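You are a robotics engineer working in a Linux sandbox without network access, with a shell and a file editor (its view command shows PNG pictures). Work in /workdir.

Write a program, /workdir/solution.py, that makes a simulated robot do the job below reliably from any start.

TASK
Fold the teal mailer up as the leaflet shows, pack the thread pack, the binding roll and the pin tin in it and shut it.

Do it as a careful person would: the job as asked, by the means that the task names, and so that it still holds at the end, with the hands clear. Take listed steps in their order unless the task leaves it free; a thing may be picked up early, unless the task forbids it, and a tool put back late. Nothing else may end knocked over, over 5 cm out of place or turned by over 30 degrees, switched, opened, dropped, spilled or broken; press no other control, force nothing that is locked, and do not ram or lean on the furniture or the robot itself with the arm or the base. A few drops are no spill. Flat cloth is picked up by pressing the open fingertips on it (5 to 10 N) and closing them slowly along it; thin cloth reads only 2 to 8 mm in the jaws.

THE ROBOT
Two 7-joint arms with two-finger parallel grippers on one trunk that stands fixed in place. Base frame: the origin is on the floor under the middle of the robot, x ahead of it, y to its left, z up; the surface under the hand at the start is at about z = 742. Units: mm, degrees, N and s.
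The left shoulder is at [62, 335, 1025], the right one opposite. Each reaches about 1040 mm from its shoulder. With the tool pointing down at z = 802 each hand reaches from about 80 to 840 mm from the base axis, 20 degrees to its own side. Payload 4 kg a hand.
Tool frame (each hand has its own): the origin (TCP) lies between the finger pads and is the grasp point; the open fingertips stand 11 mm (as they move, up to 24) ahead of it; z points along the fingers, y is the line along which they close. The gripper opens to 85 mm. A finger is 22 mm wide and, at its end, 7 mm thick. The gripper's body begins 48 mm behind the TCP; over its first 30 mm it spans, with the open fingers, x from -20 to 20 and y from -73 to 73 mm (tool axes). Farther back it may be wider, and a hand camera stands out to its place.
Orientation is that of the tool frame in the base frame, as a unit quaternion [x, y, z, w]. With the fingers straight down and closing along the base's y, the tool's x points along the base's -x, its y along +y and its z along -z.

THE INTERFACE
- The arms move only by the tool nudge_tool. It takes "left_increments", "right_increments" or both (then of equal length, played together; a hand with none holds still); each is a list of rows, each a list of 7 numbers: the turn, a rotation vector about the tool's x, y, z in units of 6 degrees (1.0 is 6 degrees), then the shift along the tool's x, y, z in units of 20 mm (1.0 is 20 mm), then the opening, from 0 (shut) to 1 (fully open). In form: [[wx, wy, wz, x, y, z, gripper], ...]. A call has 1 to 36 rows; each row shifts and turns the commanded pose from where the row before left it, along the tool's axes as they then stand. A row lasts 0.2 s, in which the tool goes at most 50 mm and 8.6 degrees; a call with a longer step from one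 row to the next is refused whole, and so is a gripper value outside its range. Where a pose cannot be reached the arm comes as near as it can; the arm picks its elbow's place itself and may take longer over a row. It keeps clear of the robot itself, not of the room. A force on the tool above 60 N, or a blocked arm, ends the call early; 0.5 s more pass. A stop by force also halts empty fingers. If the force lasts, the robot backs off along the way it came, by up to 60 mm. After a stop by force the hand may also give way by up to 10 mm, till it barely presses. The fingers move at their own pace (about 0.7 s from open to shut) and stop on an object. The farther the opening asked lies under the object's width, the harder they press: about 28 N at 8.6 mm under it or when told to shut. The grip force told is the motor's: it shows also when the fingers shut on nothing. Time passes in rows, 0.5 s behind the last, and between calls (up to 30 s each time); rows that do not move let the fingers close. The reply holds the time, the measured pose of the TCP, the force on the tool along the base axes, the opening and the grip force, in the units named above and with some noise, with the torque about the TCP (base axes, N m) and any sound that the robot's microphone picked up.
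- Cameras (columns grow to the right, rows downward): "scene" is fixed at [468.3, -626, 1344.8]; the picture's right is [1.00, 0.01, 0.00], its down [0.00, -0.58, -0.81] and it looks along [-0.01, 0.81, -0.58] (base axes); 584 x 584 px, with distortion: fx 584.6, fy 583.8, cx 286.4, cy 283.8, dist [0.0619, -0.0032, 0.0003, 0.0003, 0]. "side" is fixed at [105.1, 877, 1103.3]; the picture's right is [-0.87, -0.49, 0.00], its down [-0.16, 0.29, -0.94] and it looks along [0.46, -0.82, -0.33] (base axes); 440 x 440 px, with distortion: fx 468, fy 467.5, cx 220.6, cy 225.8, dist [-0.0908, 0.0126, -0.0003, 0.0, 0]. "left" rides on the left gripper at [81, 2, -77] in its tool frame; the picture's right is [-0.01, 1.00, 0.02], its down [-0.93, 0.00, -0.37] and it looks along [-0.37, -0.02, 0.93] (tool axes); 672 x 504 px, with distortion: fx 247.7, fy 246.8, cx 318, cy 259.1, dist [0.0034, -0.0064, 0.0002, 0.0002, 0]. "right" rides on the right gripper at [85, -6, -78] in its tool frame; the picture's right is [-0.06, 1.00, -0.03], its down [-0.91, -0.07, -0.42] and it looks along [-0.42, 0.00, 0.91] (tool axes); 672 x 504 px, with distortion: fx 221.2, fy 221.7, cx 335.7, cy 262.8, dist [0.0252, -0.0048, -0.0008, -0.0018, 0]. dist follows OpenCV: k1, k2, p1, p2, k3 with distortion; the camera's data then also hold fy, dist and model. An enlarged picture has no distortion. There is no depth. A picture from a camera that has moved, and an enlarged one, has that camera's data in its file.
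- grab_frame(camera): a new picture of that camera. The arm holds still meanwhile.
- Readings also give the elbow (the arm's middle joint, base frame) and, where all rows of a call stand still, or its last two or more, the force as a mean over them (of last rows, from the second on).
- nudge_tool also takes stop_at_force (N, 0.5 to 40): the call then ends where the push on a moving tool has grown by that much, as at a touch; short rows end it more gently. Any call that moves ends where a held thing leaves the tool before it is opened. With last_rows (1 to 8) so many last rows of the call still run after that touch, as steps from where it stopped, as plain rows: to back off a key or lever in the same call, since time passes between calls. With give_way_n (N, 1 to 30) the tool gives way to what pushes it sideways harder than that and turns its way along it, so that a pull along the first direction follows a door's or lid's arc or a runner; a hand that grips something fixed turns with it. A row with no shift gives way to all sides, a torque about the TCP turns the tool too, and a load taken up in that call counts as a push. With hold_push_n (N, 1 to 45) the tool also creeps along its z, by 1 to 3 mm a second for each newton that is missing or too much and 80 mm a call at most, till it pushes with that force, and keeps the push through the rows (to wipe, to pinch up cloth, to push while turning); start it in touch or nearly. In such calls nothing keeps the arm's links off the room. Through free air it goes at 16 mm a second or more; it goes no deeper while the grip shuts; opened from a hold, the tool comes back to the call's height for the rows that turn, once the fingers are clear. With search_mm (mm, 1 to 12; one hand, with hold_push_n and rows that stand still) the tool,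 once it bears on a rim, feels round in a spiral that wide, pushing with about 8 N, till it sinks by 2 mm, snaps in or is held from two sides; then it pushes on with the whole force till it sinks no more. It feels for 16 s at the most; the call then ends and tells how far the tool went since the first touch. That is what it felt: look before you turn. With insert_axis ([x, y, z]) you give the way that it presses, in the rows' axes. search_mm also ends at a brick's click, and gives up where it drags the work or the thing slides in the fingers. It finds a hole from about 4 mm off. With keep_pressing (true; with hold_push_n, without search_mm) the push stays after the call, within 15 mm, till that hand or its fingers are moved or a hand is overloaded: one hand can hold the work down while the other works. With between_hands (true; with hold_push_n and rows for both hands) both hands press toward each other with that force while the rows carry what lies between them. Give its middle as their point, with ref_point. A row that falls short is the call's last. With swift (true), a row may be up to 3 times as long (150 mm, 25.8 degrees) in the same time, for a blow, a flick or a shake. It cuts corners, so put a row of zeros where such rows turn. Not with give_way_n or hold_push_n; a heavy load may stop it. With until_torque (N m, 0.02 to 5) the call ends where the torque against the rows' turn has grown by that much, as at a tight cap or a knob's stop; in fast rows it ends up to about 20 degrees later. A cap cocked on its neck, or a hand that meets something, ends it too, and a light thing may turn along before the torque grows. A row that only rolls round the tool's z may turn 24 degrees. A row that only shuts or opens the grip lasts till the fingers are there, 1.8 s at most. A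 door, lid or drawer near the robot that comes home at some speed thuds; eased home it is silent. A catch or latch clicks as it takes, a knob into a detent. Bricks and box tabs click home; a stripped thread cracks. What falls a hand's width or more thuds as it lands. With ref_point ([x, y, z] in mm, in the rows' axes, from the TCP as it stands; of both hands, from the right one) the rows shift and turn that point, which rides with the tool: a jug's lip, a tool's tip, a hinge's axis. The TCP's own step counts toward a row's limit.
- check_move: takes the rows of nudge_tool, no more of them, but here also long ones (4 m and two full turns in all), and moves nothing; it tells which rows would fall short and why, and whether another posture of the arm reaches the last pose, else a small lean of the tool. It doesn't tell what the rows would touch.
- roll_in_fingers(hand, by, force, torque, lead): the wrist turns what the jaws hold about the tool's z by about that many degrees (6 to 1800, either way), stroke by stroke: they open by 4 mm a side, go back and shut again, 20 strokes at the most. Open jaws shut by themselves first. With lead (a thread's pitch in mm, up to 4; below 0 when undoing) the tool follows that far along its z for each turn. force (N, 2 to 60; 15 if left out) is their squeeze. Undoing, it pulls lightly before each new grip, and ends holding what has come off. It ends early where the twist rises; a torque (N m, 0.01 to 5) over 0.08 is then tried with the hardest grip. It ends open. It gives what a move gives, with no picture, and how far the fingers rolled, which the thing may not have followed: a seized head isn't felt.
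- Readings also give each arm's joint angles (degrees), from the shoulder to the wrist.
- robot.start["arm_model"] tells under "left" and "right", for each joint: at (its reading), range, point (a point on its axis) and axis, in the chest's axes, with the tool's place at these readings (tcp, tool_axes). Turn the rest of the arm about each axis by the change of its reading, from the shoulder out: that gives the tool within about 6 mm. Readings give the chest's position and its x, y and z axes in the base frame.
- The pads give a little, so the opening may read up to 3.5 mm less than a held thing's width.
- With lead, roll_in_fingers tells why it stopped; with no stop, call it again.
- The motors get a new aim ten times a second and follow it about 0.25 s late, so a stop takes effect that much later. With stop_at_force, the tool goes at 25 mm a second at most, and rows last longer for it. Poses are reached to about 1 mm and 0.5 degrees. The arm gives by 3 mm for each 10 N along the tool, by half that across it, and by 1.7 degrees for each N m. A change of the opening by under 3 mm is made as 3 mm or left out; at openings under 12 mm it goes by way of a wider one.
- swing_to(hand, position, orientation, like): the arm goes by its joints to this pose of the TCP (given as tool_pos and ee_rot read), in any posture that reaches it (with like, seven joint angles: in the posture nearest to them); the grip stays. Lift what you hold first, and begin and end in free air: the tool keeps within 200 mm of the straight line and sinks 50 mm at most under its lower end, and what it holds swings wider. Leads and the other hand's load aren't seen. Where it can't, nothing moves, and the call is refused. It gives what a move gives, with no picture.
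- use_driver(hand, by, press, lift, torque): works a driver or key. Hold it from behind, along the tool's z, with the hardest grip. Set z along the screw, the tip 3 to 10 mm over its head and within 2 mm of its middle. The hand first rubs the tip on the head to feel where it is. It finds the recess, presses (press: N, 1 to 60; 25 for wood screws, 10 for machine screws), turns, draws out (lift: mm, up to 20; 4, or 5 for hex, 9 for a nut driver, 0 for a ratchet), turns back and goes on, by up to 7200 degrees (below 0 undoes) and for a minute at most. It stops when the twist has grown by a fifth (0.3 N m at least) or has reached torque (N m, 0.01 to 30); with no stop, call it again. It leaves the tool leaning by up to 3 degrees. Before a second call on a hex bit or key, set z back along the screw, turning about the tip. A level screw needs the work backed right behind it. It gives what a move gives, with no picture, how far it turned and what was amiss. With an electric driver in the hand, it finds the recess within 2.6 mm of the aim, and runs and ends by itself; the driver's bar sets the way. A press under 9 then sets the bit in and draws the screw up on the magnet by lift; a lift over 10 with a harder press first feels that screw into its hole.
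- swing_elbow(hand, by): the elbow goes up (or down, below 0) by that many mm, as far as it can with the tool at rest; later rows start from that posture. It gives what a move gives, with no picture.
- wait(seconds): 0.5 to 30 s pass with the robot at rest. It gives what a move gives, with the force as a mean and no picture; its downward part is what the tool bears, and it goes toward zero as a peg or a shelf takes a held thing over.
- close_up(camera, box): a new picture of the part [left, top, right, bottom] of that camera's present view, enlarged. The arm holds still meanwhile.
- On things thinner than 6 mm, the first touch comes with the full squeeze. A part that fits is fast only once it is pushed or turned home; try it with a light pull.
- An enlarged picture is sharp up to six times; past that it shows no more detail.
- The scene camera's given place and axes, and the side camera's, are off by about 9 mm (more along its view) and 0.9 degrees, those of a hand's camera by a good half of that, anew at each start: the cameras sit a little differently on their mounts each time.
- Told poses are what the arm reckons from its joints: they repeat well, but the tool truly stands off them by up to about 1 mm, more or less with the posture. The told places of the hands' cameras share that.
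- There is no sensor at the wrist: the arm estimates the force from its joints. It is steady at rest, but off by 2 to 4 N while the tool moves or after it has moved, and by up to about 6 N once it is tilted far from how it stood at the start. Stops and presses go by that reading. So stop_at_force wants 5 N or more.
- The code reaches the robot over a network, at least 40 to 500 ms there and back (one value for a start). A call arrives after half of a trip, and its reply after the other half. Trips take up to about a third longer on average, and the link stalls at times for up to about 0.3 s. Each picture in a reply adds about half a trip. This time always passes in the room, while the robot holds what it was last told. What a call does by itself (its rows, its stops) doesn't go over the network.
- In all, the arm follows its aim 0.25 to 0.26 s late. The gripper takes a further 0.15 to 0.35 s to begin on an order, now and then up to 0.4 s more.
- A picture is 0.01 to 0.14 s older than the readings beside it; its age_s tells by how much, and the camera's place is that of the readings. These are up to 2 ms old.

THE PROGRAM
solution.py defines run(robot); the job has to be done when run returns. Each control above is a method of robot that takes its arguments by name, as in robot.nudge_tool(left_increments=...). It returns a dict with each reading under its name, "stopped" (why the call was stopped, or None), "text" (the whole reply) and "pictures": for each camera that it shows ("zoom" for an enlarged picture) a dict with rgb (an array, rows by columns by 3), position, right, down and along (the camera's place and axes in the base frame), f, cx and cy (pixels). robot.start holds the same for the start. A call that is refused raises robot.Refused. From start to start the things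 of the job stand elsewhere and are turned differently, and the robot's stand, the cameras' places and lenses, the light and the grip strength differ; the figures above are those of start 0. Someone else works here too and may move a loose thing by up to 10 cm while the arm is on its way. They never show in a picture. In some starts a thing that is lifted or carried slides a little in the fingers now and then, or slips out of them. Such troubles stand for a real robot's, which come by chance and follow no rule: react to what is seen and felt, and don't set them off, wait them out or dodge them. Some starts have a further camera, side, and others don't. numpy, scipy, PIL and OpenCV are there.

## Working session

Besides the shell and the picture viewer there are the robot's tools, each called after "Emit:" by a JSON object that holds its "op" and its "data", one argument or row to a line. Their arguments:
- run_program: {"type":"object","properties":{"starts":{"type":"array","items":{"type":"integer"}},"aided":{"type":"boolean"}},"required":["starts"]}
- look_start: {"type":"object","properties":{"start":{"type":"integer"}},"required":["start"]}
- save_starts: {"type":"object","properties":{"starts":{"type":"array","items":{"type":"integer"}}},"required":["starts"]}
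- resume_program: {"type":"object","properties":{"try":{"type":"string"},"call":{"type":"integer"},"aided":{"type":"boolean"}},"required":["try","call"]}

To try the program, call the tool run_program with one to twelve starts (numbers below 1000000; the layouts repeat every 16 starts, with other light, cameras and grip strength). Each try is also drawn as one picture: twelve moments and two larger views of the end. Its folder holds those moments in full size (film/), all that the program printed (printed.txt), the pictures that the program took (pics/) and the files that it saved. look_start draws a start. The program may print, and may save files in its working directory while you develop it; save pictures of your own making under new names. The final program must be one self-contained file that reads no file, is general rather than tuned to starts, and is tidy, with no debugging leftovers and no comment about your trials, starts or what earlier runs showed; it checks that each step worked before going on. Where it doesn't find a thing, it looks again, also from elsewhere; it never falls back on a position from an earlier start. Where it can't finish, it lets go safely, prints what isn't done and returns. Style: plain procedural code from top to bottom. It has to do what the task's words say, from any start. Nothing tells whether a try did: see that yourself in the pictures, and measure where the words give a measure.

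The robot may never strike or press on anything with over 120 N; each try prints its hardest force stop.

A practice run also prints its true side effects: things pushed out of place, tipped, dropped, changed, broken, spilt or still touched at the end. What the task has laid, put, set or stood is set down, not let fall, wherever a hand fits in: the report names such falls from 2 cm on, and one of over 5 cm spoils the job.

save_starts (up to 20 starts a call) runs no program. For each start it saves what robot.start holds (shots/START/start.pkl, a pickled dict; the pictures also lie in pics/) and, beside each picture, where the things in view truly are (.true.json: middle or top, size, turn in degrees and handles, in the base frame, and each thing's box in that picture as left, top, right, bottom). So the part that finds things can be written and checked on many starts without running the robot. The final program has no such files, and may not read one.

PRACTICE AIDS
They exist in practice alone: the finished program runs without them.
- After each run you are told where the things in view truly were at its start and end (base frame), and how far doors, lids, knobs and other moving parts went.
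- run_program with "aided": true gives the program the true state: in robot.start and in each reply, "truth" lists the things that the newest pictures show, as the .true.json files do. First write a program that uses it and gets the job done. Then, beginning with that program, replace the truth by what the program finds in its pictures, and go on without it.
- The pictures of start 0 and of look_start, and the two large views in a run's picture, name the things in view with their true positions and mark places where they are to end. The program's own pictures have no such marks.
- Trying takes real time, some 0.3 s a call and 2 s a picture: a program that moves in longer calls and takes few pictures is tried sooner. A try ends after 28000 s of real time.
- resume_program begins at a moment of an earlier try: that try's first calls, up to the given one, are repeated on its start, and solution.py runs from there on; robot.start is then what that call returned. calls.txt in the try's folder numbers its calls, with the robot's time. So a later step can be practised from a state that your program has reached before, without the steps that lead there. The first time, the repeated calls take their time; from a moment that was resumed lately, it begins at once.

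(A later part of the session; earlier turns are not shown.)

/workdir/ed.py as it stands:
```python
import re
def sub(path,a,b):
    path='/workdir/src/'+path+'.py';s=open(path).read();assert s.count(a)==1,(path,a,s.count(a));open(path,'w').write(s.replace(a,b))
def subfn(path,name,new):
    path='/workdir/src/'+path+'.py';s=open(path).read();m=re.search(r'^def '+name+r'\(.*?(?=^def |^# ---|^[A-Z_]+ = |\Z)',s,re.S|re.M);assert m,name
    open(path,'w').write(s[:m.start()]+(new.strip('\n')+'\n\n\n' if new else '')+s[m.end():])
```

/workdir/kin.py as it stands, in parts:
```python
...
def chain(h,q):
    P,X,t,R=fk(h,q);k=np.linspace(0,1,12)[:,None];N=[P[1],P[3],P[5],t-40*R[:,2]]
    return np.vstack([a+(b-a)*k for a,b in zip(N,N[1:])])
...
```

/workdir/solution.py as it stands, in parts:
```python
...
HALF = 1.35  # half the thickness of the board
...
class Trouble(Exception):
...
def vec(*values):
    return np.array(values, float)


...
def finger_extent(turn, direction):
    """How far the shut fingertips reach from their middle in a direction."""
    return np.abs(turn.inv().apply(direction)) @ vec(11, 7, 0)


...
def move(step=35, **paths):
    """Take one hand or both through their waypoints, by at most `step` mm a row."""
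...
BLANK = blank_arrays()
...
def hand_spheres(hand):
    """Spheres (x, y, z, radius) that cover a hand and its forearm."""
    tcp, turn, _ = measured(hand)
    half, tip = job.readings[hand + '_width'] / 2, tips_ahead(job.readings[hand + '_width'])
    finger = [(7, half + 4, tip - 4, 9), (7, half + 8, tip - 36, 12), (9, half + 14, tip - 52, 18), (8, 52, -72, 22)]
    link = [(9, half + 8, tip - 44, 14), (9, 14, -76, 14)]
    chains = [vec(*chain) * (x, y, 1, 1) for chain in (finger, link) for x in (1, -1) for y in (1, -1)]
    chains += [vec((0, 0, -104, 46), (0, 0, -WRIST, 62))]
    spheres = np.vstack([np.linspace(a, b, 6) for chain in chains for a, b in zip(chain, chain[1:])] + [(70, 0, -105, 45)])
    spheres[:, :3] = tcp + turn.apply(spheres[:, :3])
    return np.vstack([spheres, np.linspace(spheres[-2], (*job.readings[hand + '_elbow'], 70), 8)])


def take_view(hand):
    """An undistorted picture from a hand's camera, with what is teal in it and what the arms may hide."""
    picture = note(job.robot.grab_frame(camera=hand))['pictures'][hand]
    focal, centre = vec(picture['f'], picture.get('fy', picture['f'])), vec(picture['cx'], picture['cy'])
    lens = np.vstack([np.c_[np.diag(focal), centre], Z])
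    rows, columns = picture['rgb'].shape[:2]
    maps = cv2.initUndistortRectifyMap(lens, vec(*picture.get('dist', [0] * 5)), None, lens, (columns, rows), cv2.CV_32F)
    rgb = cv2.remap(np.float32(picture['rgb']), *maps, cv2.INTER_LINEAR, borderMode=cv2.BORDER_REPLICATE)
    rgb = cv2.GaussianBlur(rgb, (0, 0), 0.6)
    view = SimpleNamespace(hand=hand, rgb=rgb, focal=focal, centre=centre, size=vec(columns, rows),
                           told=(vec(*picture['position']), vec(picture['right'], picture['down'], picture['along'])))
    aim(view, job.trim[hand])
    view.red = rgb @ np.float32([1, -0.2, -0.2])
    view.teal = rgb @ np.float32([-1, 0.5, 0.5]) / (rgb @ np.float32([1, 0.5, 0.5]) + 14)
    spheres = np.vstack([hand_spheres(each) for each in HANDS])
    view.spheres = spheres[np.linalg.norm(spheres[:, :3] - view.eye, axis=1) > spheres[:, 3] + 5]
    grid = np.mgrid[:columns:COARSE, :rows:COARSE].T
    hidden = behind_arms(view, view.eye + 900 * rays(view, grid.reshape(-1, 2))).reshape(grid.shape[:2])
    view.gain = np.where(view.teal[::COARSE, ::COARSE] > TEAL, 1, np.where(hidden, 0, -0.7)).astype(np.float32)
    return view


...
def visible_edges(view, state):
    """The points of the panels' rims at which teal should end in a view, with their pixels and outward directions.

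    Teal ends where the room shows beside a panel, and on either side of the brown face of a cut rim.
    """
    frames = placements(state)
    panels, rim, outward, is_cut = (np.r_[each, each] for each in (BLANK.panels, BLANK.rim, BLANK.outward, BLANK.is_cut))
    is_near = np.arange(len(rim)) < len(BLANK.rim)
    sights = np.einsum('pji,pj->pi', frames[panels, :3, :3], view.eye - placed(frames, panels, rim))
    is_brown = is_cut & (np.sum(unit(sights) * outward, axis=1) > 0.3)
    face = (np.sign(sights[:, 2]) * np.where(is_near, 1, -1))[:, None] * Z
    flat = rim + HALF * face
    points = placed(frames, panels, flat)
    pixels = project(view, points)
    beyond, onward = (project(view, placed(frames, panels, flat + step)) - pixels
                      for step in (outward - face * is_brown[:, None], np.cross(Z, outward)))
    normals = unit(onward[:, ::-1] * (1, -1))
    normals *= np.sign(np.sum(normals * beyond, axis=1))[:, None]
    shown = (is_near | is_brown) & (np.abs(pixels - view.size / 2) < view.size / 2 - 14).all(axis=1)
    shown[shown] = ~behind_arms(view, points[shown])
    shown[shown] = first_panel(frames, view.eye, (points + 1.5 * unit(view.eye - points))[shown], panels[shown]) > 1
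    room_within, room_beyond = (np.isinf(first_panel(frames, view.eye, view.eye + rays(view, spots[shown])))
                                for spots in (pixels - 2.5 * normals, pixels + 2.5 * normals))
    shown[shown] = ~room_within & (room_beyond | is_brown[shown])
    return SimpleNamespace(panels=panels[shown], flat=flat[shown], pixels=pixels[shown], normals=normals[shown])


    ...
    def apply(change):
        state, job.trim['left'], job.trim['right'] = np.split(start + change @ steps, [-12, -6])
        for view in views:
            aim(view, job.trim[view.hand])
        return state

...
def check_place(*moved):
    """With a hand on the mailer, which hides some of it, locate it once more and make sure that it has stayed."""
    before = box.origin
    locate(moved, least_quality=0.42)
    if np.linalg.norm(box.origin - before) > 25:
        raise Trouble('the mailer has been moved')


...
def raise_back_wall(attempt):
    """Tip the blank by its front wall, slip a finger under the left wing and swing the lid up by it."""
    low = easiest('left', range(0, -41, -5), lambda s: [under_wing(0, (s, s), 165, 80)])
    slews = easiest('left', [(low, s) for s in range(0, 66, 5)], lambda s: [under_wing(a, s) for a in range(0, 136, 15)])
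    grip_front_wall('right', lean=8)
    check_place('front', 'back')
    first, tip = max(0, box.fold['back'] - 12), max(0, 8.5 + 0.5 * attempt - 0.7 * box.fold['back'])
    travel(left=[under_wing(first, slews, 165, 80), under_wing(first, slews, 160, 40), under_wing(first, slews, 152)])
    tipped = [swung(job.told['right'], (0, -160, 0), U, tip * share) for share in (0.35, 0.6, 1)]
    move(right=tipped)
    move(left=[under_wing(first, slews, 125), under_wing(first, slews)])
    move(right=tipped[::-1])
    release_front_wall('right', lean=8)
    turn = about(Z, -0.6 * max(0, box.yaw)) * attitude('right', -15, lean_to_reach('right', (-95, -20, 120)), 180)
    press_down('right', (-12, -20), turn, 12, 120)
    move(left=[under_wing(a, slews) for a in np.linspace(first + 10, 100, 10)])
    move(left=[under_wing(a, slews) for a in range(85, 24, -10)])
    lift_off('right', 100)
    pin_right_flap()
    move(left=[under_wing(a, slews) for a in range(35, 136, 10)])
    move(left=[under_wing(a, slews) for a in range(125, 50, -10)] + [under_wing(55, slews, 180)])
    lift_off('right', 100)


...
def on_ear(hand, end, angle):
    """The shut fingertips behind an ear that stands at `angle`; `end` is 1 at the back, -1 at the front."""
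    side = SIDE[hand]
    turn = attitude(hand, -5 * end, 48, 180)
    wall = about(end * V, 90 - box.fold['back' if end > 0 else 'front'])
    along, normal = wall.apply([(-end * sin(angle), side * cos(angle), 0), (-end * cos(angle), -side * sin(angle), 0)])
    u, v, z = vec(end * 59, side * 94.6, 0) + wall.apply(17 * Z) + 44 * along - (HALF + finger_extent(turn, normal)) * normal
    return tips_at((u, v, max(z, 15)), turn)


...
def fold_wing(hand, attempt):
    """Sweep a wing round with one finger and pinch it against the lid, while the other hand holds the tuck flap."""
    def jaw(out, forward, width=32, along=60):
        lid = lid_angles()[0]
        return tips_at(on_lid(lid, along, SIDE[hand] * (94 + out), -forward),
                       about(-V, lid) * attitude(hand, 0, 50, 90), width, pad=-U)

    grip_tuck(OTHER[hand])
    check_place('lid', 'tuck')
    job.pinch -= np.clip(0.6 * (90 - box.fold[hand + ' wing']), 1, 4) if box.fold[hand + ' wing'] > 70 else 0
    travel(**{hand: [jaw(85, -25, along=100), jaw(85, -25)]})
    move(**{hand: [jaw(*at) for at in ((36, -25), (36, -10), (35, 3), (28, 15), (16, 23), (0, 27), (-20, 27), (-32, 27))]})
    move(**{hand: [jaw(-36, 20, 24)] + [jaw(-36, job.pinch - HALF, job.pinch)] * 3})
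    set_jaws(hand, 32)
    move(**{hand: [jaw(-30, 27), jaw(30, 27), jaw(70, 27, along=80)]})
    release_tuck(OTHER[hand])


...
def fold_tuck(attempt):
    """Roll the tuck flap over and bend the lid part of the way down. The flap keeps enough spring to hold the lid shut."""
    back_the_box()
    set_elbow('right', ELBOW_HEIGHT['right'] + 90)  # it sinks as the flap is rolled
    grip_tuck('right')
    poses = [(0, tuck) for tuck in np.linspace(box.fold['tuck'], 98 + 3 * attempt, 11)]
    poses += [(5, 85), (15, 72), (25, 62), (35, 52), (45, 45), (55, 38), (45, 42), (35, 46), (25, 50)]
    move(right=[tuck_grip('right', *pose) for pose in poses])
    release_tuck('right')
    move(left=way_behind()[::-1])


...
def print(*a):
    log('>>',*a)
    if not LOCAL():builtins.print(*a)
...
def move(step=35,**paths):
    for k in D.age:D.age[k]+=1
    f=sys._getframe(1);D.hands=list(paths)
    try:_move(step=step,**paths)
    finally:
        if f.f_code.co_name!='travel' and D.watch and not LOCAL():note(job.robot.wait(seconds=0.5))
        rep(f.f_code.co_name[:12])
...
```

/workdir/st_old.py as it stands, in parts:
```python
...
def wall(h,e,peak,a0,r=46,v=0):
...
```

```bash
cd /workdir && python3 - <<'EOF'
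from ed import *
sub('b1_see',"""    spheres = np.vstack([np.linspace(a, b, 6) for chain in chains for a, b in zip(chain, chain[1:])] + [(70, 0, -105, 45)])
""","""    camera = (70, 0, -105, 45)
    spheres = np.vstack([np.linspace(a, b, 6) for chain in chains for a, b in zip(chain, chain[1:])] + [camera])
""")
sub('b1_see',"""    maps = cv2.initUndistortRectifyMap(lens, vec(*picture.get('dist', [0] * 5)), None,""","""    distortion = vec(*picture.get('dist', [0] * 5))
    maps = cv2.initUndistortRectifyMap(lens, distortion, None,""")
sub('b1_see',"""    panels, rim, outward, is_cut = (np.r_[each, each] for each in (BLANK.panels, BLANK.rim, BLANK.outward, BLANK.is_cut))
""","""    panels, rim, outward, is_cut = (np.r_[each, each]
                                    for each in (BLANK.panels, BLANK.rim, BLANK.outward, BLANK.is_cut))
""")
sub('c_fold',"for s in range(0, 66, 5)], lambda","for s in range(0, 66, 5)],\n                    lambda")
sub('c_fold',"""    u, v, z = vec(end * 59, side * 94.6, 0) + wall.apply(17 * Z) + 44 * along - (HALF + finger_extent(turn, normal)) * normal
""","""    crease = vec(end * 59, side * 94.6, 0) + wall.apply(17 * Z)
    u, v, z = crease + 44 * along - (HALF + finger_extent(turn, normal)) * normal
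""")
sub('e_lid',"""    move(**{hand: [jaw(*at) for at in ((36, -25), (36, -10), (35, 3), (28, 15), (16, 23), (0, 27), (-20, 27), (-32, 27))]})
""","""    sweep = (36, -25), (36, -10), (35, 3), (28, 15), (16, 23), (0, 27), (-20, 27), (-32, 27)
    move(**{hand: [jaw(out, forward) for out, forward in sweep]})
""")
sub('e_lid','"""Roll the tuck flap over and bend the lid part of the way down. The flap keeps enough spring to hold the lid shut."""','"""Roll the tuck flap over, leaving it enough spring to hold the lid shut, and bend the lid partly down."""')
EOF
./mk; cat > lint.py <<'EOF'
import ast,builtins,collections
s=open('solution.py').read();t=ast.parse(s)
loads=collections.Counter(n.id for n in ast.walk(t) if isinstance(n,ast.Name) and isinstance(n.ctx,ast.Load))
defs={n.name for n in ast.walk(t) if isinstance(n,(ast.FunctionDef,ast.ClassDef))}|{n.id for n in ast.walk(t) if isinstance(n,ast.Name) and isinstance(n.ctx,ast.Store)}|{(a.asname or a.name) for n in ast.walk(t) if isinstance(n,(ast.Import,ast.ImportFrom)) for a in n.names}
args={n.arg for n in ast.walk(t) if isinstance(n,ast.arg)}|{n.name for n in ast.walk(t) if isinstance(n,ast.ExceptHandler)}
print('unused',[d for d in defs if not loads[d]]);print('undefined',[n for n in loads if n not in defs|args and not hasattr(builtins,n)])
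for f in t.body:
    if isinstance(f,ast.FunctionDef):
        L={n.id for n in ast.walk(f) if isinstance(n,ast.Name) and isinstance(n.ctx,ast.Load)};S={n.id for n in ast.walk(f) if isinstance(n,ast.Name) and isinstance(n.ctx,ast.Store)}|{n.arg for n in ast.walk(f) if isinstance(n,ast.arg)}
        if S-L-{'_','attempt'}:print(f.name,S-L)
print('long',[i for i,l in enumerate(s.split('\n'),1) if len(l)>120],'blank3' ,s.count('\n\n\n\n'),len(s.split('\n')))
EOF
python3 lint.py; cp -r src src_054; cp solution.py sol_054.py
```

```text
unused ['run', '_']
undefined []
long [] blank3 0 1481
```

Emit:
{"op": "run_program", "data": {
  "starts": [205,194,195,196,197,198,203,204,206,207,208,209]
}}

```text
start 205: the program ran to its end; ended at 680 s after 396 calls; force stops 0; side effects: none; picture: runs/054_start205/film.png
truly, at the start (base frame, mm): teal mailer middle [420.0, 277.0, 751.0], turned -85.0 degrees; thread pack middle [429.0, -182.0, 768.0], turned 173.0 degrees; teal mailer inside top [424.0, 277.0, 752.0], turned -85.0 degrees; binding roll middle [412.0, -84.0, 769.0], turned 24.0 degrees; pin tin middle [415.0, -257.0, 764.0], turned -63.0 degrees; order tray middle [419.0, -176.0, 756.0], turned 4.0 degrees; teal mailer right inner wall middle [439.0, 84.0, 751.0], turned to 0.0 degrees (shut 90.0, open 0.0); teal mailer right outer wall middle [432.0, 149.0, 751.0], turned to -0.0 degrees (shut 90.0, open 0.0); teal mailer right wall top middle [435.0, 117.0, 751.0], turned to 0.0 degrees (shut 90.0, open 0.0); teal mailer right front ear middle [345.0, 148.0, 751.0], turned to -0.0 degrees (shut 90.0, open 0.0); teal mailer front wall middle [332.0, 268.0, 751.0], turned to 0.0 degrees (shut 90.0, open 0.0); teal mailer right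 back ear middle [519.0, 164.0, 751.0], turned to 0.0 degrees (shut 90.0, open 0.0); teal mailer back wall middle [509.0, 285.0, 751.0], turned to -0.0 degrees (shut 90.0, open 0.0); teal mailer right lid wing middle [606.0, 185.0, 751.0], turned to 0.0 degrees (shut 90.0, open 0.0); teal mailer lid middle [595.0, 293.0, 751.0], turned to -0.0 degrees (shut 90.0, open 0.0); teal mailer left outer wall middle [408.0, 404.0, 751.0], turned to -0.0 degrees (shut 90.0, open 0.0)
truly, at the end (base frame, mm): teal mailer middle [436.0, 225.0, 751.0], turned -78.0 degrees; thread pack middle [429.0, 278.0, 767.0], turned -168.0 degrees; teal mailer inside top [440.0, 226.0, 752.0], turned -78.0 degrees; binding roll middle [429.0, 222.0, 768.0], turned -11.0 degrees; pin tin middle [451.0, 172.0, 763.0], turned 12.0 degrees; teal mailer left wall top middle [417.0, 318.0, 811.0], turned to 81.4 degrees (shut 90.0, open 0.0); teal mailer right wall top middle [456.0, 132.0, 810.0], turned to 84.8 degrees (shut 90.0, open 0.0); teal mailer right front ear middle [423.0, 125.0, 780.0], turned to 89.5 degrees (shut 90.0, open 0.0); teal mailer left outer wall middle [416.0, 321.0, 781.0], turned to 89.6 degrees (shut 90.0, open 0.0); teal mailer left back ear middle [449.0, 325.0, 779.0], turned to 89.5 degrees (shut 90.0, open 0.0); teal mailer left inner wall middle [418.0, 314.0, 782.0], turned to 97.9 degrees (shut 90.0, open 0.0); teal mailer left lid wing middle [419.0, 311.0, 786.0], turned to 89.0 degrees (shut 90.0, open 0.0); teal mailer right outer wall middle [457.0, 129.0, 781.0], turned to 89.6 degrees (shut 90.0, open 0.0); teal mailer right lid wing middle [455.0, 140.0, 786.0], turned to 89.0 degrees (shut 90.0, open 0.0); teal mailer right inner wall middle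 [455.0, 136.0, 782.0], turned to 94.5 degrees (shut 90.0, open 0.0); teal mailer left front ear middle [384.0, 311.0, 780.0], turned to 89.5 degrees (shut 90.0, open 0.0)
truly, parts that move: teal mailer right inner wall turns from 90 (shut) to 0 (open) degrees: 0 at the start, 0 to 109.3 on the way, 94.5 at the end; teal mailer right outer wall turns from 90 (shut) to 0 (open) degrees: -0 at the start, -0 to 90.4 on the way, 89.6 at the end; teal mailer right wall top turns from 90 (shut) to 0 (open) degrees: 0 at the start, -0.2 to 98.9 on the way, 84.8 at the end; teal mailer right front ear turns from 90 (shut) to 0 (open) degrees: -0 at the start, -5.4 to 166.9 on the way, 89.5 at the end; teal mailer front wall turns from 90 (shut) to 0 (open) degrees: 0 at the start, 0 to 140.8 on the way, 89.2 at the end; teal mailer right back ear turns from 90 (shut) to 0 (open) degrees: 0 at the start, -6.5 to 166.8 on the way, 89.5 at the end; teal mailer back wall turns from 90 (shut) to 0 (open) degrees: -0 at the start, -0 to 141.4 on the way, 91 at the end; teal mailer right lid wing turns from 90 (shut) to 0 (open) degrees: 0 at the start, -0.1 to 165.9 on the way, 89 at the end
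The mailer is folded, packed and shut.

start 194: the program ran to its end; ended at 734 s after 415 calls; force stops 0; side effects: none; picture: runs/054_start194/film.png
truly, at the start (base frame, mm): teal mailer middle [508.0, 198.0, 750.0], turned -62.0 degrees; thread pack middle [717.0, -111.0, 767.0], turned 3.0 degrees; teal mailer inside top [511.0, 200.0, 751.0], turned -62.0 degrees; binding roll middle [669.0, -43.0, 768.0], turned 106.0 degrees; pin tin middle [739.0, -194.0, 762.0], turned -176.0 degrees; teal mailer left outer wall middle [447.0, 311.0, 750.0], turned to -0.0 degrees (shut 90.0, open 0.0); teal mailer left wall top middle [432.0, 340.0, 750.0], turned to 0.0 degrees (shut 90.0, open 0.0); teal mailer left back ear middle [527.0, 346.0, 750.0], turned to 0.0 degrees (shut 90.0, open 0.0); teal mailer left front ear middle [374.0, 264.0, 750.0], turned to -0.0 degrees (shut 90.0, open 0.0); teal mailer left inner wall middle [416.0, 368.0, 750.0], turned to 0.0 degrees (shut 90.0, open 0.0); teal mailer back wall middle [586.0, 240.0, 750.0], turned to -0.0 degrees (shut 90.0, open 0.0); teal mailer front wall middle [430.0, 157.0, 750.0], turned to 0.0 degrees (shut 90.0, open 0.0); teal mailer left lid wing middle [612.0, 378.0, 750.0], turned to 0.0 degrees (shut 90.0, open 0.0); teal mailer right front ear middle [488.0, 50.0, 750.0], turned to -0.0 degrees (shut 90.0, open 0.0); teal mailer lid middle [662.0, 281.0, 750.0], turned to -0.0 degrees (shut 90.0, open 0.0); teal mailer right outer wall middle [568.0, 85.0, 750.0], turned to -0.0 degrees (shut 90.0, open 0.0)
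truly, at the end (base frame, mm): teal mailer middle [437.0, 217.0, 750.0], turned -79.0 degrees; thread pack middle [431.0, 271.0, 766.0], turned 11.0 degrees; teal mailer inside top [441.0, 217.0, 751.0], turned -79.0 degrees; binding roll middle [430.0, 216.0, 767.0], turned 83.0 degrees; pin tin middle [452.0, 162.0, 762.0], turned -169.0 degrees; teal mailer left wall top middle [419.0, 310.0, 809.0], turned to 88.1 degrees (shut 90.0, open 0.0); teal mailer right wall top middle [455.0, 123.0, 809.0], turned to 86.0 degrees (shut 90.0, open 0.0); teal mailer right front ear middle [423.0, 117.0, 778.0], turned to 89.5 degrees (shut 90.0, open 0.0); teal mailer left outer wall middle [419.0, 313.0, 779.0], turned to 89.5 degrees (shut 90.0, open 0.0); teal mailer left back ear middle [451.0, 316.0, 777.0], turned to 89.5 degrees (shut 90.0, open 0.0); teal mailer left lid wing middle [421.0, 302.0, 785.0], turned to 89.0 degrees (shut 90.0, open 0.0); teal mailer left inner wall middle [420.0, 306.0, 780.0], turned to 91.2 degrees (shut 90.0, open 0.0); teal mailer right outer wall middle [456.0, 120.0, 779.0], turned to 89.5 degrees (shut 90.0, open 0.0); teal mailer right lid wing middle [454.0, 131.0, 785.0], turned to 89.5 degrees (shut 90.0, open 0.0); teal mailer right inner wall middle [455.0, 127.0, 780.0], turned to 93.3 degrees (shut 90.0, open 0.0); teal mailer left front ear middle [387.0, 304.0, 778.0], turned to 89.5 degrees (shut 90.0, open 0.0)
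truly, parts that move: teal mailer left outer wall turns from 90 (shut) to 0 (open) degrees: -0 at the start, -0 to 90.5 on the way, 89.5 at the end; teal mailer left wall top turns from 90 (shut) to 0 (open) degrees: 0 at the start, 0 to 98 on the way, 88.1 at the end; teal mailer left back ear turns from 90 (shut) to 0 (open) degrees: 0 at the start, -6.1 to 169.3 on the way, 89.5 at the end; teal mailer left front ear turns from 90 (shut) to 0 (open) degrees: -0 at the start, -2.2 to 168 on the way, 89.5 at the end; teal mailer left inner wall turns from 90 (shut) to 0 (open) degrees: 0 at the start, 0 to 108.5 on the way, 91.2 at the end; teal mailer back wall turns from 90 (shut) to 0 (open) degrees: -0 at the start, -0.1 to 141.1 on the way, 91 at the end; teal mailer front wall turns from 90 (shut) to 0 (open) degrees: 0 at the start, 0 to 141.2 on the way, 89.3 at the end; teal mailer left lid wing turns from 90 (shut) to 0 (open) degrees: 0 at the start, 0 to 163.9 on the way, 89 at the end
Trying again: the binding roll is no longer where it was
The mailer is folded, packed and shut.

start 195: the program ran to its end; ended at 794 s after 428 calls; force stops 0; side effects: none; picture: runs/054_start195/film.png
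truly, at the start (base frame, mm): teal mailer middle [365.0, 142.0, 748.0], turned -98.0 degrees; thread pack middle [386.0, -296.0, 763.0], turned 17.0 degrees; teal mailer inside top [368.0, 141.0, 749.0], turned -98.0 degrees; binding roll middle [375.0, -198.0, 766.0], turned -148.0 degrees; pin tin middle [389.0, -376.0, 760.0], turned -9.0 degrees; order tray middle [396.0, -271.0, 752.0], turned 2.0 degrees; teal mailer back wall middle [452.0, 129.0, 748.0], turned to -0.0 degrees (shut 90.0, open 0.0); teal mailer right back ear middle [434.0, 9.0, 748.0], turned to 0.0 degrees (shut 90.0, open 0.0); teal mailer lid middle [538.0, 117.0, 748.0], turned to -0.0 degrees (shut 90.0, open 0.0); teal mailer right lid wing middle [524.0, 9.0, 748.0], turned to 0.0 degrees (shut 90.0, open 0.0); teal mailer right outer wall middle [346.0, 15.0, 748.0], turned to -0.0 degrees (shut 90.0, open 0.0); teal mailer right wall top middle [342.0, -18.0, 748.0], turned to 0.0 degrees (shut 90.0, open 0.0); teal mailer left back ear middle [468.0, 249.0, 748.0], turned to 0.0 degrees (shut 90.0, open 0.0); teal mailer left lid wing middle [555.0, 224.0, 748.0], turned to 0.0 degrees (shut 90.0, open 0.0); teal mailer tuck flap middle [621.0, 105.0, 748.0], turned to -0.0 degrees (shut 90.0, open 0.0); teal mailer right inner wall middle [337.0, -50.0, 748.0], turned to 0.0 degrees (shut 90.0, open 0.0)
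truly, at the end (base frame, mm): teal mailer middle [444.0, 220.0, 748.0], turned -80.0 degrees; thread pack middle [442.0, 276.0, 762.0], turned 10.0 degrees; teal mailer inside top [448.0, 220.0, 749.0], turned -80.0 degrees; binding roll middle [439.0, 219.0, 765.0], turned -171.0 degrees; pin tin middle [459.0, 167.0, 759.0], turned 9.0 degrees; teal mailer left wall top middle [427.0, 313.0, 807.0], turned to 83.3 degrees (shut 90.0, open 0.0); teal mailer right wall top middle [461.0, 126.0, 807.0], turned to 83.7 degrees (shut 90.0, open 0.0); teal mailer right front ear middle [428.0, 120.0, 776.0], turned to 89.5 degrees (shut 90.0, open 0.0); teal mailer left outer wall middle [427.0, 317.0, 778.0], turned to 89.6 degrees (shut 90.0, open 0.0); teal mailer right outer wall middle [461.0, 123.0, 778.0], turned to 89.6 degrees (shut 90.0, open 0.0); teal mailer left back ear middle [459.0, 319.0, 776.0], turned to 89.5 degrees (shut 90.0, open 0.0); teal mailer left inner wall middle [428.0, 310.0, 779.0], turned to 96.0 degrees (shut 90.0, open 0.0); teal mailer right lid wing middle [460.0, 134.0, 783.0], turned to 89.0 degrees (shut 90.0, open 0.0); teal mailer right inner wall middle [460.0, 130.0, 779.0], turned to 95.5 degrees (shut 90.0, open 0.0); teal mailer left lid wing middle [430.0, 304.0, 783.0], turned to 93.7 degrees (shut 90.0, open 0.0); teal mailer left front ear middle [395.0, 307.0, 776.0], turned to 89.5 degrees (shut 90.0, open 0.0)
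truly, parts that move: teal mailer back wall turns from 90 (shut) to 0 (open) degrees: -0 at the start, -0.1 to 141.9 on the way, 90.8 at the end; teal mailer right back ear turns from 90 (shut) to 0 (open) degrees: 0 at the start, -7 to 169.8 on the way, 89.5 at the end; teal mailer lid turns from 90 (shut) to 0 (open) degrees: -0 at the start, -3.1 to 91.5 on the way, 91.5 at the end; teal mailer right lid wing turns from 90 (shut) to 0 (open) degrees: 0 at the start, 0 to 165.5 on the way, 89 at the end; teal mailer right outer wall turns from 90 (shut) to 0 (open) degrees: -0 at the start, -0 to 90.4 on the way, 89.6 at the end; teal mailer right wall top turns from 90 (shut) to 0 (open) degrees: 0 at the start, -0.4 to 99.5 on the way, 83.7 at the end; teal mailer left back ear turns from 90 (shut) to 0 (open) degrees: 0 at the start, -7 to 168.2 on the way, 89.5 at the end; teal mailer left lid wing turns from 90 (shut) to 0 (open) degrees: 0 at the start, 0 to 172 on the way, 93.7 at the end
The mailer is folded, packed and shut.

start 196: the program ran to its end; ended at 899 s after 431 calls; force stops 0; side effects: none; picture: runs/054_start196/film.png
truly, at the start (base frame, mm): teal mailer middle [395.0, 230.0, 749.0], turned -90.0 degrees; thread pack middle [518.0, -163.0, 765.0], turned 132.0 degrees; teal mailer inside top [399.0, 230.0, 751.0], turned -90.0 degrees; binding roll middle [540.0, -265.0, 766.0], turned 70.0 degrees; pin tin middle [510.0, -61.0, 761.0], turned -174.0 degrees; order tray middle [530.0, -163.0, 754.0], turned -166.0 degrees; teal mailer back wall middle [483.0, 231.0, 749.0], turned to -0.0 degrees (shut 90.0, open 0.0); teal mailer left back ear middle [481.0, 352.0, 749.0], turned to 0.0 degrees (shut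 90.0, open 0.0); teal mailer left outer wall middle [394.0, 358.0, 749.0], turned to -0.0 degrees (shut 90.0, open 0.0); teal mailer lid middle [570.0, 232.0, 749.0], turned to -0.0 degrees (shut 90.0, open 0.0); teal mailer left lid wing middle [570.0, 340.0, 749.0], turned to 0.0 degrees (shut 90.0, open 0.0); teal mailer left wall top middle [394.0, 391.0, 749.0], turned to 0.0 degrees (shut 90.0, open 0.0); teal mailer left inner wall middle [393.0, 424.0, 749.0], turned to 0.0 degrees (shut 90.0, open 0.0); teal mailer right back ear middle [483.0, 110.0, 749.0], turned to 0.0 degrees (shut 90.0, open 0.0); teal mailer front wall middle [306.0, 230.0, 749.0], turned to -0.0 degrees (shut 90.0, open 0.0); teal mailer left front ear middle [307.0, 351.0, 749.0], turned to -0.0 degrees (shut 90.0, open 0.0)
truly, at the end (base frame, mm): teal mailer middle [435.0, 221.0, 749.0], turned -78.0 degrees; thread pack middle [429.0, 277.0, 764.0], turned -168.0 degrees; teal mailer inside top [439.0, 222.0, 751.0], turned -78.0 degrees; binding roll middle [430.0, 221.0, 765.0], turned 64.0 degrees; pin tin middle [451.0, 168.0, 760.0], turned -169.0 degrees; teal mailer left wall top middle [416.0, 314.0, 809.0], turned to 83.8 degrees (shut 90.0, open 0.0); teal mailer right wall top middle [454.0, 128.0, 808.0], turned to 87.8 degrees (shut 90.0, open 0.0); teal mailer right front ear middle [422.0, 121.0, 778.0], turned to 89.5 degrees (shut 90.0, open 0.0); teal mailer left outer wall middle [415.0, 317.0, 779.0], turned to 89.6 degrees (shut 90.0, open 0.0); teal mailer left back ear middle [448.0, 321.0, 777.0], turned to 89.5 degrees (shut 90.0, open 0.0); teal mailer right outer wall middle [455.0, 124.0, 779.0], turned to 89.5 degrees (shut 90.0, open 0.0); teal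 mailer left lid wing middle [418.0, 307.0, 784.0], turned to 89.0 degrees (shut 90.0, open 0.0); teal mailer left inner wall middle [417.0, 310.0, 780.0], turned to 95.5 degrees (shut 90.0, open 0.0); teal mailer right lid wing middle [453.0, 136.0, 784.0], turned to 89.6 degrees (shut 90.0, open 0.0); teal mailer right inner wall middle [454.0, 131.0, 779.0], turned to 91.5 degrees (shut 90.0, open 0.0); teal mailer left front ear middle [383.0, 307.0, 778.0], turned to 89.5 degrees (shut 90.0, open 0.0)
truly, parts that move: teal mailer back wall turns from 90 (shut) to 0 (open) degrees: -0 at the start, -0.1 to 141.1 on the way, 90.8 at the end; teal mailer left back ear turns from 90 (shut) to 0 (open) degrees: 0 at the start, -6.1 to 167.9 on the way, 89.5 at the end; teal mailer left outer wall turns from 90 (shut) to 0 (open) degrees: -0 at the start, -0 to 91 on the way, 89.6 at the end; teal mailer lid turns from 90 (shut) to 0 (open) degrees: -0 at the start, -1.9 to 91.5 on the way, 91.5 at the end; teal mailer left lid wing turns from 90 (shut) to 0 (open) degrees: 0 at the start, 0 to 164.3 on the way, 89 at the end; teal mailer left wall top turns from 90 (shut) to 0 (open) degrees: 0 at the start, 0 to 97.4 on the way, 83.8 at the end; teal mailer left inner wall turns from 90 (shut) to 0 (open) degrees: 0 at the start, 0 to 109.7 on the way, 95.5 at the end; teal mailer right back ear turns from 90 (shut) to 0 (open) degrees: 0 at the start, -6.1 to 166.7 on the way, 89.5 at the end
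The mailer is folded, packed and shut.

start 197: the program ran to its end; ended at 816 s after 401 calls; force stops 0; side effects: none; picture: runs/054_start197/film.png
truly, at the start (base frame, mm): teal mailer middle [504.0, 264.0, 741.0], turned -95.0 degrees; thread pack middle [571.0, -193.0, 757.0], turned 55.0 degrees; teal mailer inside top [508.0, 264.0, 742.0], turned -95.0 degrees; binding roll middle [632.0, -238.0, 759.0], turned -116.0 degrees; pin tin middle [504.0, -144.0, 753.0], turned -132.0 degrees; teal mailer front wall middle [416.0, 272.0, 741.0], turned to 0.0 degrees (shut 90.0, open 0.0); order tray middle [565.0, -187.0, 745.0], turned -142.0 degrees; teal mailer back wall middle [592.0, 256.0, 741.0], turned to -0.0 degrees (shut 90.0, open 0.0); teal mailer right outer wall middle [492.0, 137.0, 741.0], turned to -0.0 degrees (shut 90.0, open 0.0); teal mailer right front ear middle [406.0, 151.0, 741.0], turned to -0.0 degrees (shut 90.0, open 0.0); teal mailer left outer wall middle [515.0, 392.0, 741.0], turned to -0.0 degrees (shut 90.0, open 0.0); teal mailer left front ear middle [427.0, 392.0, 741.0], turned to -0.0 degrees (shut 90.0, open 0.0); teal mailer right wall top middle [490.0, 104.0, 741.0], turned to 0.0 degrees (shut 90.0, open 0.0); teal mailer right back ear middle [580.0, 136.0, 741.0], turned to 0.0 degrees (shut 90.0, open 0.0); teal mailer right inner wall middle [487.0, 72.0, 741.0], turned to 0.0 degrees (shut 90.0, open 0.0); teal mailer left back ear middle [601.0, 377.0, 741.0], turned to 0.0 degrees (shut 90.0, open 0.0)
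truly, at the end (base frame, mm): teal mailer middle [455.0, 221.0, 741.0], turned -76.0 degrees; thread pack middle [446.0, 275.0, 756.0], turned -165.0 degrees; teal mailer inside top [459.0, 222.0, 742.0], turned -76.0 degrees; binding roll middle [446.0, 216.0, 759.0], turned -122.0 degrees; pin tin middle [471.0, 168.0, 752.0], turned 13.0 degrees; teal mailer left wall top middle [431.0, 314.0, 800.0], turned to 84.4 degrees (shut 90.0, open 0.0); teal mailer right wall top middle [478.0, 129.0, 800.0], turned to 82.5 degrees (shut 90.0, open 0.0); teal mailer right front ear middle [446.0, 121.0, 769.0], turned to 89.5 degrees (shut 90.0, open 0.0); teal mailer left back ear middle [463.0, 322.0, 769.0], turned to 89.5 degrees (shut 90.0, open 0.0); teal mailer left outer wall middle [431.0, 317.0, 771.0], turned to 89.6 degrees (shut 90.0, open 0.0); teal mailer left lid wing middle [434.0, 306.0, 776.0], turned to 89.0 degrees (shut 90.0, open 0.0); teal mailer left inner wall middle [432.0, 310.0, 772.0], turned to 94.9 degrees (shut 90.0, open 0.0); teal mailer right outer wall middle [479.0, 126.0, 771.0], turned to 89.6 degrees (shut 90.0, open 0.0); teal mailer right inner wall middle [477.0, 133.0, 772.0], turned to 96.7 degrees (shut 90.0, open 0.0); teal mailer right lid wing middle [477.0, 137.0, 776.0], turned to 89.0 degrees (shut 90.0, open 0.0); teal mailer left front ear middle [399.0, 306.0, 769.0], turned to 89.5 degrees (shut 90.0, open 0.0)
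truly, parts that move: teal mailer front wall turns from 90 (shut) to 0 (open) degrees: 0 at the start, 0 to 140.8 on the way, 89.3 at the end; teal mailer back wall turns from 90 (shut) to 0 (open) degrees: -0 at the start, -0.2 to 141.6 on the way, 90.8 at the end; teal mailer right outer wall turns from 90 (shut) to 0 (open) degrees: -0 at the start, -0 to 90.4 on the way, 89.6 at the end; teal mailer right front ear turns from 90 (shut) to 0 (open) degrees: -0 at the start, -5.5 to 167.2 on the way, 89.5 at the end; teal mailer left outer wall turns from 90 (shut) to 0 (open) degrees: -0 at the start, -0 to 90.7 on the way, 89.6 at the end; teal mailer left front ear turns from 90 (shut) to 0 (open) degrees: -0 at the start, -1 to 169.8 on the way, 89.5 at the end; teal mailer right wall top turns from 90 (shut) to 0 (open) degrees: 0 at the start, -0.2 to 99.3 on the way, 82.5 at the end; teal mailer right back ear turns from 90 (shut) to 0 (open) degrees: 0 at the start, -6.9 to 168.8 on the way, 89.5 at the end
The mailer is folded, packed and shut.

start 198: the program ran to its end; ended at 723 s after 404 calls; force stops 0; side effects: none; picture: runs/054_start198/film.png
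truly, at the start (base frame, mm): teal mailer middle [351.0, 244.0, 734.0], turned -84.0 degrees; thread pack middle [541.0, -157.0, 751.0], turned -113.0 degrees; teal mailer inside top [355.0, 245.0, 735.0], turned -84.0 degrees; binding roll middle [507.0, -60.0, 751.0], turned -70.0 degrees; pin tin middle [594.0, -213.0, 746.0], turned 120.0 degrees; order tray middle [547.0, -145.0, 738.0], turned 22.0 degrees; teal mailer back wall middle [439.0, 253.0, 734.0], turned to -0.0 degrees (shut 90.0, open 0.0); teal mailer lid middle [525.0, 262.0, 734.0], turned to -0.0 degrees (shut 90.0, open 0.0); teal mailer left lid wing middle [515.0, 370.0, 734.0], turned to 0.0 degrees (shut 90.0, open 0.0); teal mailer left back ear middle [425.0, 374.0, 734.0], turned to 0.0 degrees (shut 90.0, open 0.0); teal mailer tuck flap middle [608.0, 271.0, 734.0], turned to -0.0 degrees (shut 90.0, open 0.0); teal mailer right lid wing middle [538.0, 154.0, 734.0], turned to 0.0 degrees (shut 90.0, open 0.0); teal mailer right back ear middle [450.0, 133.0, 734.0], turned to 0.0 degrees (shut 90.0, open 0.0); teal mailer left outer wall middle [338.0, 372.0, 734.0], turned to -0.0 degrees (shut 90.0, open 0.0); teal mailer left wall top middle [334.0, 404.0, 734.0], turned to 0.0 degrees (shut 90.0, open 0.0); teal mailer right outer wall middle [364.0, 117.0, 734.0], turned to -0.0 degrees (shut 90.0, open 0.0)
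truly, at the end (base frame, mm): teal mailer middle [426.0, 223.0, 734.0], turned -78.0 degrees; thread pack middle [419.0, 278.0, 750.0], turned 12.0 degrees; teal mailer inside top [430.0, 224.0, 735.0], turned -78.0 degrees; binding roll middle [417.0, 221.0, 751.0], turned -101.0 degrees; pin tin middle [441.0, 170.0, 746.0], turned -169.0 degrees; teal mailer left wall top middle [407.0, 316.0, 793.0], turned to 82.1 degrees (shut 90.0, open 0.0); teal mailer right wall top middle [445.0, 130.0, 793.0], turned to 82.0 degrees (shut 90.0, open 0.0); teal mailer right front ear middle [413.0, 123.0, 762.0], turned to 89.5 degrees (shut 90.0, open 0.0); teal mailer left outer wall middle [406.0, 319.0, 764.0], turned to 89.6 degrees (shut 90.0, open 0.0); teal mailer left back ear middle [438.0, 323.0, 762.0], turned to 89.5 degrees (shut 90.0, open 0.0); teal mailer right outer wall middle [446.0, 127.0, 764.0], turned to 89.6 degrees (shut 90.0, open 0.0); teal mailer left inner wall middle [407.0, 312.0, 765.0], turned to 97.2 degrees (shut 90.0, open 0.0); teal mailer left lid wing middle [409.0, 309.0, 769.0], turned to 89.0 degrees (shut 90.0, open 0.0); teal mailer right inner wall middle [445.0, 133.0, 765.0], turned to 97.2 degrees (shut 90.0, open 0.0); teal mailer right lid wing middle [444.0, 138.0, 769.0], turned to 89.0 degrees (shut 90.0, open 0.0); teal mailer left front ear middle [374.0, 309.0, 762.0], turned to 89.5 degrees (shut 90.0, open 0.0)
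truly, parts that move: teal mailer back wall turns from 90 (shut) to 0 (open) degrees: -0 at the start, -0.1 to 142.1 on the way, 90.8 at the end; teal mailer lid turns from 90 (shut) to 0 (open) degrees: -0 at the start, -1.5 to 91.5 on the way, 91.5 at the end; teal mailer left lid wing turns from 90 (shut) to 0 (open) degrees: 0 at the start, 0 to 164.5 on the way, 89 at the end; teal mailer left back ear turns from 90 (shut) to 0 (open) degrees: 0 at the start, -7.1 to 166.6 on the way, 89.5 at the end; teal mailer tuck flap turns from 90 (shut) to 0 (open) degrees: -0 at the start, -0 to 107.5 on the way, 88 at the end; teal mailer right lid wing turns from 90 (shut) to 0 (open) degrees: 0 at the start, -0.2 to 164.3 on the way, 89 at the end; teal mailer right back ear turns from 90 (shut) to 0 (open) degrees: 0 at the start, -7.1 to 169.3 on the way, 89.5 at the end; teal mailer left outer wall turns from 90 (shut) to 0 (open) degrees: -0 at the start, -0 to 90.5 on the way, 89.6 at the end
The mailer is folded, packed and shut.

start 203: the program ran to its end; ended at 740 s after 400 calls; force stops 0; side effects: none; picture: runs/054_start203/film.png
truly, at the start (base frame, mm): teal mailer middle [362.0, 111.0, 751.0], turned -100.0 degrees; thread pack middle [530.0, -220.0, 769.0], turned 132.0 degrees; teal mailer inside top [366.0, 110.0, 753.0], turned -100.0 degrees; binding roll middle [467.0, -155.0, 770.0], turned 57.0 degrees; pin tin middle [583.0, -300.0, 764.0], turned -160.0 degrees; teal mailer back wall middle [450.0, 96.0, 751.0], turned to -0.0 degrees (shut 90.0, open 0.0); teal mailer lid middle [535.0, 81.0, 751.0], turned to -0.0 degrees (shut 90.0, open 0.0); teal mailer right back ear middle [428.0, -23.0, 751.0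], turned to 0.0 degrees (shut 90.0, open 0.0); order tray middle [530.0, -220.0, 756.0], turned 38.0 degrees; teal mailer right lid wing middle [518.0, -26.0, 751.0], turned to 0.0 degrees (shut 90.0, open 0.0); teal mailer left back ear middle [469.0, 215.0, 751.0], turned to 0.0 degrees (shut 90.0, open 0.0); teal mailer left lid wing middle [555.0, 188.0, 751.0], turned to 0.0 degrees (shut 90.0, open 0.0); teal mailer right outer wall middle [340.0, -15.0, 751.0], turned to -0.0 degrees (shut 90.0, open 0.0); teal mailer tuck flap middle [617.0, 67.0, 751.0], turned to -0.0 degrees (shut 90.0, open 0.0); teal mailer left outer wall middle [384.0, 237.0, 751.0], turned to -0.0 degrees (shut 90.0, open 0.0); teal mailer right wall top middle [335.0, -48.0, 751.0], turned to 0.0 degrees (shut 90.0, open 0.0)
truly, at the end (base frame, mm): teal mailer middle [439.0, 222.0, 751.0], turned -77.0 degrees; thread pack middle [434.0, 277.0, 768.0], turned -167.0 degrees; teal mailer inside top [443.0, 223.0, 753.0], turned -77.0 degrees; binding roll middle [430.0, 223.0, 769.0], turned 35.0 degrees; pin tin middle [453.0, 169.0, 763.0], turned 12.0 degrees; teal mailer left wall top middle [418.0, 315.0, 811.0], turned to 82.4 degrees (shut 90.0, open 0.0); teal mailer right wall top middle [460.0, 129.0, 811.0], turned to 84.3 degrees (shut 90.0, open 0.0); teal mailer right front ear middle [428.0, 122.0, 780.0], turned to 89.5 degrees (shut 90.0, open 0.0); teal mailer left outer wall middle [417.0, 318.0, 781.0], turned to 89.6 degrees (shut 90.0, open 0.0); teal mailer left back ear middle [450.0, 322.0, 779.0], turned to 89.5 degrees (shut 90.0, open 0.0); teal mailer left inner wall middle [419.0, 311.0, 782.0], turned to 96.8 degrees (shut 90.0, open 0.0); teal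 mailer left lid wing middle [420.0, 307.0, 786.0], turned to 89.0 degrees (shut 90.0, open 0.0); teal mailer right outer wall middle [461.0, 126.0, 781.0], turned to 89.6 degrees (shut 90.0, open 0.0); teal mailer right lid wing middle [459.0, 137.0, 786.0], turned to 89.0 degrees (shut 90.0, open 0.0); teal mailer right inner wall middle [459.0, 133.0, 782.0], turned to 95.0 degrees (shut 90.0, open 0.0); teal mailer left front ear middle [386.0, 308.0, 780.0], turned to 89.5 degrees (shut 90.0, open 0.0)
truly, parts that move: teal mailer back wall turns from 90 (shut) to 0 (open) degrees: -0 at the start, -0.1 to 141.9 on the way, 90.8 at the end; teal mailer lid turns from 90 (shut) to 0 (open) degrees: -0 at the start, -1.8 to 91.5 on the way, 91.5 at the end; teal mailer right back ear turns from 90 (shut) to 0 (open) degrees: 0 at the start, -7 to 166.9 on the way, 89.5 at the end; teal mailer right lid wing turns from 90 (shut) to 0 (open) degrees: 0 at the start, -0.3 to 165.6 on the way, 89 at the end; teal mailer left back ear turns from 90 (shut) to 0 (open) degrees: 0 at the start, -6.9 to 169.7 on the way, 89.5 at the end; teal mailer left lid wing turns from 90 (shut) to 0 (open) degrees: 0 at the start, 0 to 168.7 on the way, 89 at the end; teal mailer right outer wall turns from 90 (shut) to 0 (open) degrees: -0 at the start, -0 to 90.4 on the way, 89.6 at the end; teal mailer tuck flap turns from 90 (shut) to 0 (open) degrees: -0 at the start, -1.4 to 109.1 on the way, 88 at the end
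The mailer is folded, packed and shut.

start 204: the program ran to its end; ended at 666 s after 398 calls; force stops 0; side effects: none; picture: runs/054_start204/film.png
truly, at the start (base frame, mm): teal mailer middle [370.0, 194.0, 748.0], turned -83.0 degrees; thread pack middle [542.0, -142.0, 764.0], turned 8.0 degrees; teal mailer inside top [374.0, 194.0, 749.0], turned -83.0 degrees; binding roll middle [564.0, -206.0, 764.0], turned 162.0 degrees; pin tin middle [548.0, -74.0, 759.0], turned 48.0 degrees; teal mailer back wall middle [458.0, 204.0, 748.0], turned to -0.0 degrees (shut 90.0, open 0.0); order tray middle [557.0, -144.0, 752.0], turned -179.0 degrees; teal mailer right back ear middle [471.0, 84.0, 748.0], turned to 0.0 degrees (shut 90.0, open 0.0); teal mailer right outer wall middle [385.0, 67.0, 748.0], turned to -0.0 degrees (shut 90.0, open 0.0); teal mailer right inner wall middle [392.0, 2.0, 748.0], turned to 0.0 degrees (shut 90.0, open 0.0); teal mailer lid middle [544.0, 214.0, 748.0], turned to -0.0 degrees (shut 90.0, open 0.0); teal mailer right wall top middle [388.0, 34.0, 748.0], turned to 0.0 degrees (shut 90.0, open 0.0); teal mailer front wall middle [282.0, 184.0, 748.0], turned to 0.0 degrees (shut 90.0, open 0.0); teal mailer right lid wing middle [558.0, 106.0, 748.0], turned to 0.0 degrees (shut 90.0, open 0.0); teal mailer left back ear middle [443.0, 324.0, 748.0], turned to 0.0 degrees (shut 90.0, open 0.0); teal mailer left outer wall middle [355.0, 321.0, 748.0], turned to -0.0 degrees (shut 90.0, open 0.0)
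truly, at the end (base frame, mm): teal mailer middle [423.0, 255.0, 748.0], turned -79.0 degrees; thread pack middle [417.0, 311.0, 763.0], turned 11.0 degrees; teal mailer inside top [427.0, 255.0, 749.0], turned -79.0 degrees; binding roll middle [414.0, 257.0, 764.0], turned 134.0 degrees; pin tin middle [434.0, 204.0, 759.0], turned -170.0 degrees; teal mailer left wall top middle [405.0, 348.0, 807.0], turned to 82.4 degrees (shut 90.0, open 0.0); teal mailer right wall top middle [441.0, 161.0, 807.0], turned to 85.8 degrees (shut 90.0, open 0.0); teal mailer right front ear middle [408.0, 155.0, 776.0], turned to 89.5 degrees (shut 90.0, open 0.0); teal mailer left outer wall middle [405.0, 351.0, 778.0], turned to 89.6 degrees (shut 90.0, open 0.0); teal mailer right outer wall middle [441.0, 158.0, 778.0], turned to 89.5 degrees (shut 90.0, open 0.0); teal mailer left back ear middle [437.0, 354.0, 776.0], turned to 89.5 degrees (shut 90.0, open 0.0); teal mailer left inner wall middle [406.0, 344.0, 779.0], turned to 96.9 degrees (shut 90.0, open 0.0); teal mailer left lid wing middle [407.0, 341.0, 783.0], turned to 89.0 degrees (shut 90.0, open 0.0); teal mailer right lid wing middle [440.0, 169.0, 783.0], turned to 89.0 degrees (shut 90.0, open 0.0); teal mailer right inner wall middle [440.0, 165.0, 778.0], turned to 93.5 degrees (shut 90.0, open 0.0); teal mailer left front ear middle [373.0, 342.0, 776.0], turned to 89.5 degrees (shut 90.0, open 0.0)
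truly, parts that move: teal mailer back wall turns from 90 (shut) to 0 (open) degrees: -0 at the start, -0 to 142 on the way, 91 at the end; teal mailer right back ear turns from 90 (shut) to 0 (open) degrees: 0 at the start, -7.1 to 167.7 on the way, 89.5 at the end; teal mailer right outer wall turns from 90 (shut) to 0 (open) degrees: -0 at the start, -0 to 90.4 on the way, 89.5 at the end; teal mailer right inner wall turns from 90 (shut) to 0 (open) degrees: 0 at the start, 0 to 109.8 on the way, 93.5 at the end; teal mailer lid turns from 90 (shut) to 0 (open) degrees: -0 at the start, -1.9 to 91.3 on the way, 91.3 at the end; teal mailer right wall top turns from 90 (shut) to 0 (open) degrees: 0 at the start, -0.3 to 99.6 on the way, 85.8 at the end; teal mailer front wall turns from 90 (shut) to 0 (open) degrees: 0 at the start, 0 to 141.2 on the way, 89.4 at the end; teal mailer right lid wing turns from 90 (shut) to 0 (open) degrees: 0 at the start, -0.2 to 166.4 on the way, 89 at the end
The mailer is folded, packed and shut.

start 206: the program ran to its end; ended at 804 s after 398 calls; force stops 0; side effects: none; picture: runs/054_start206/film.png
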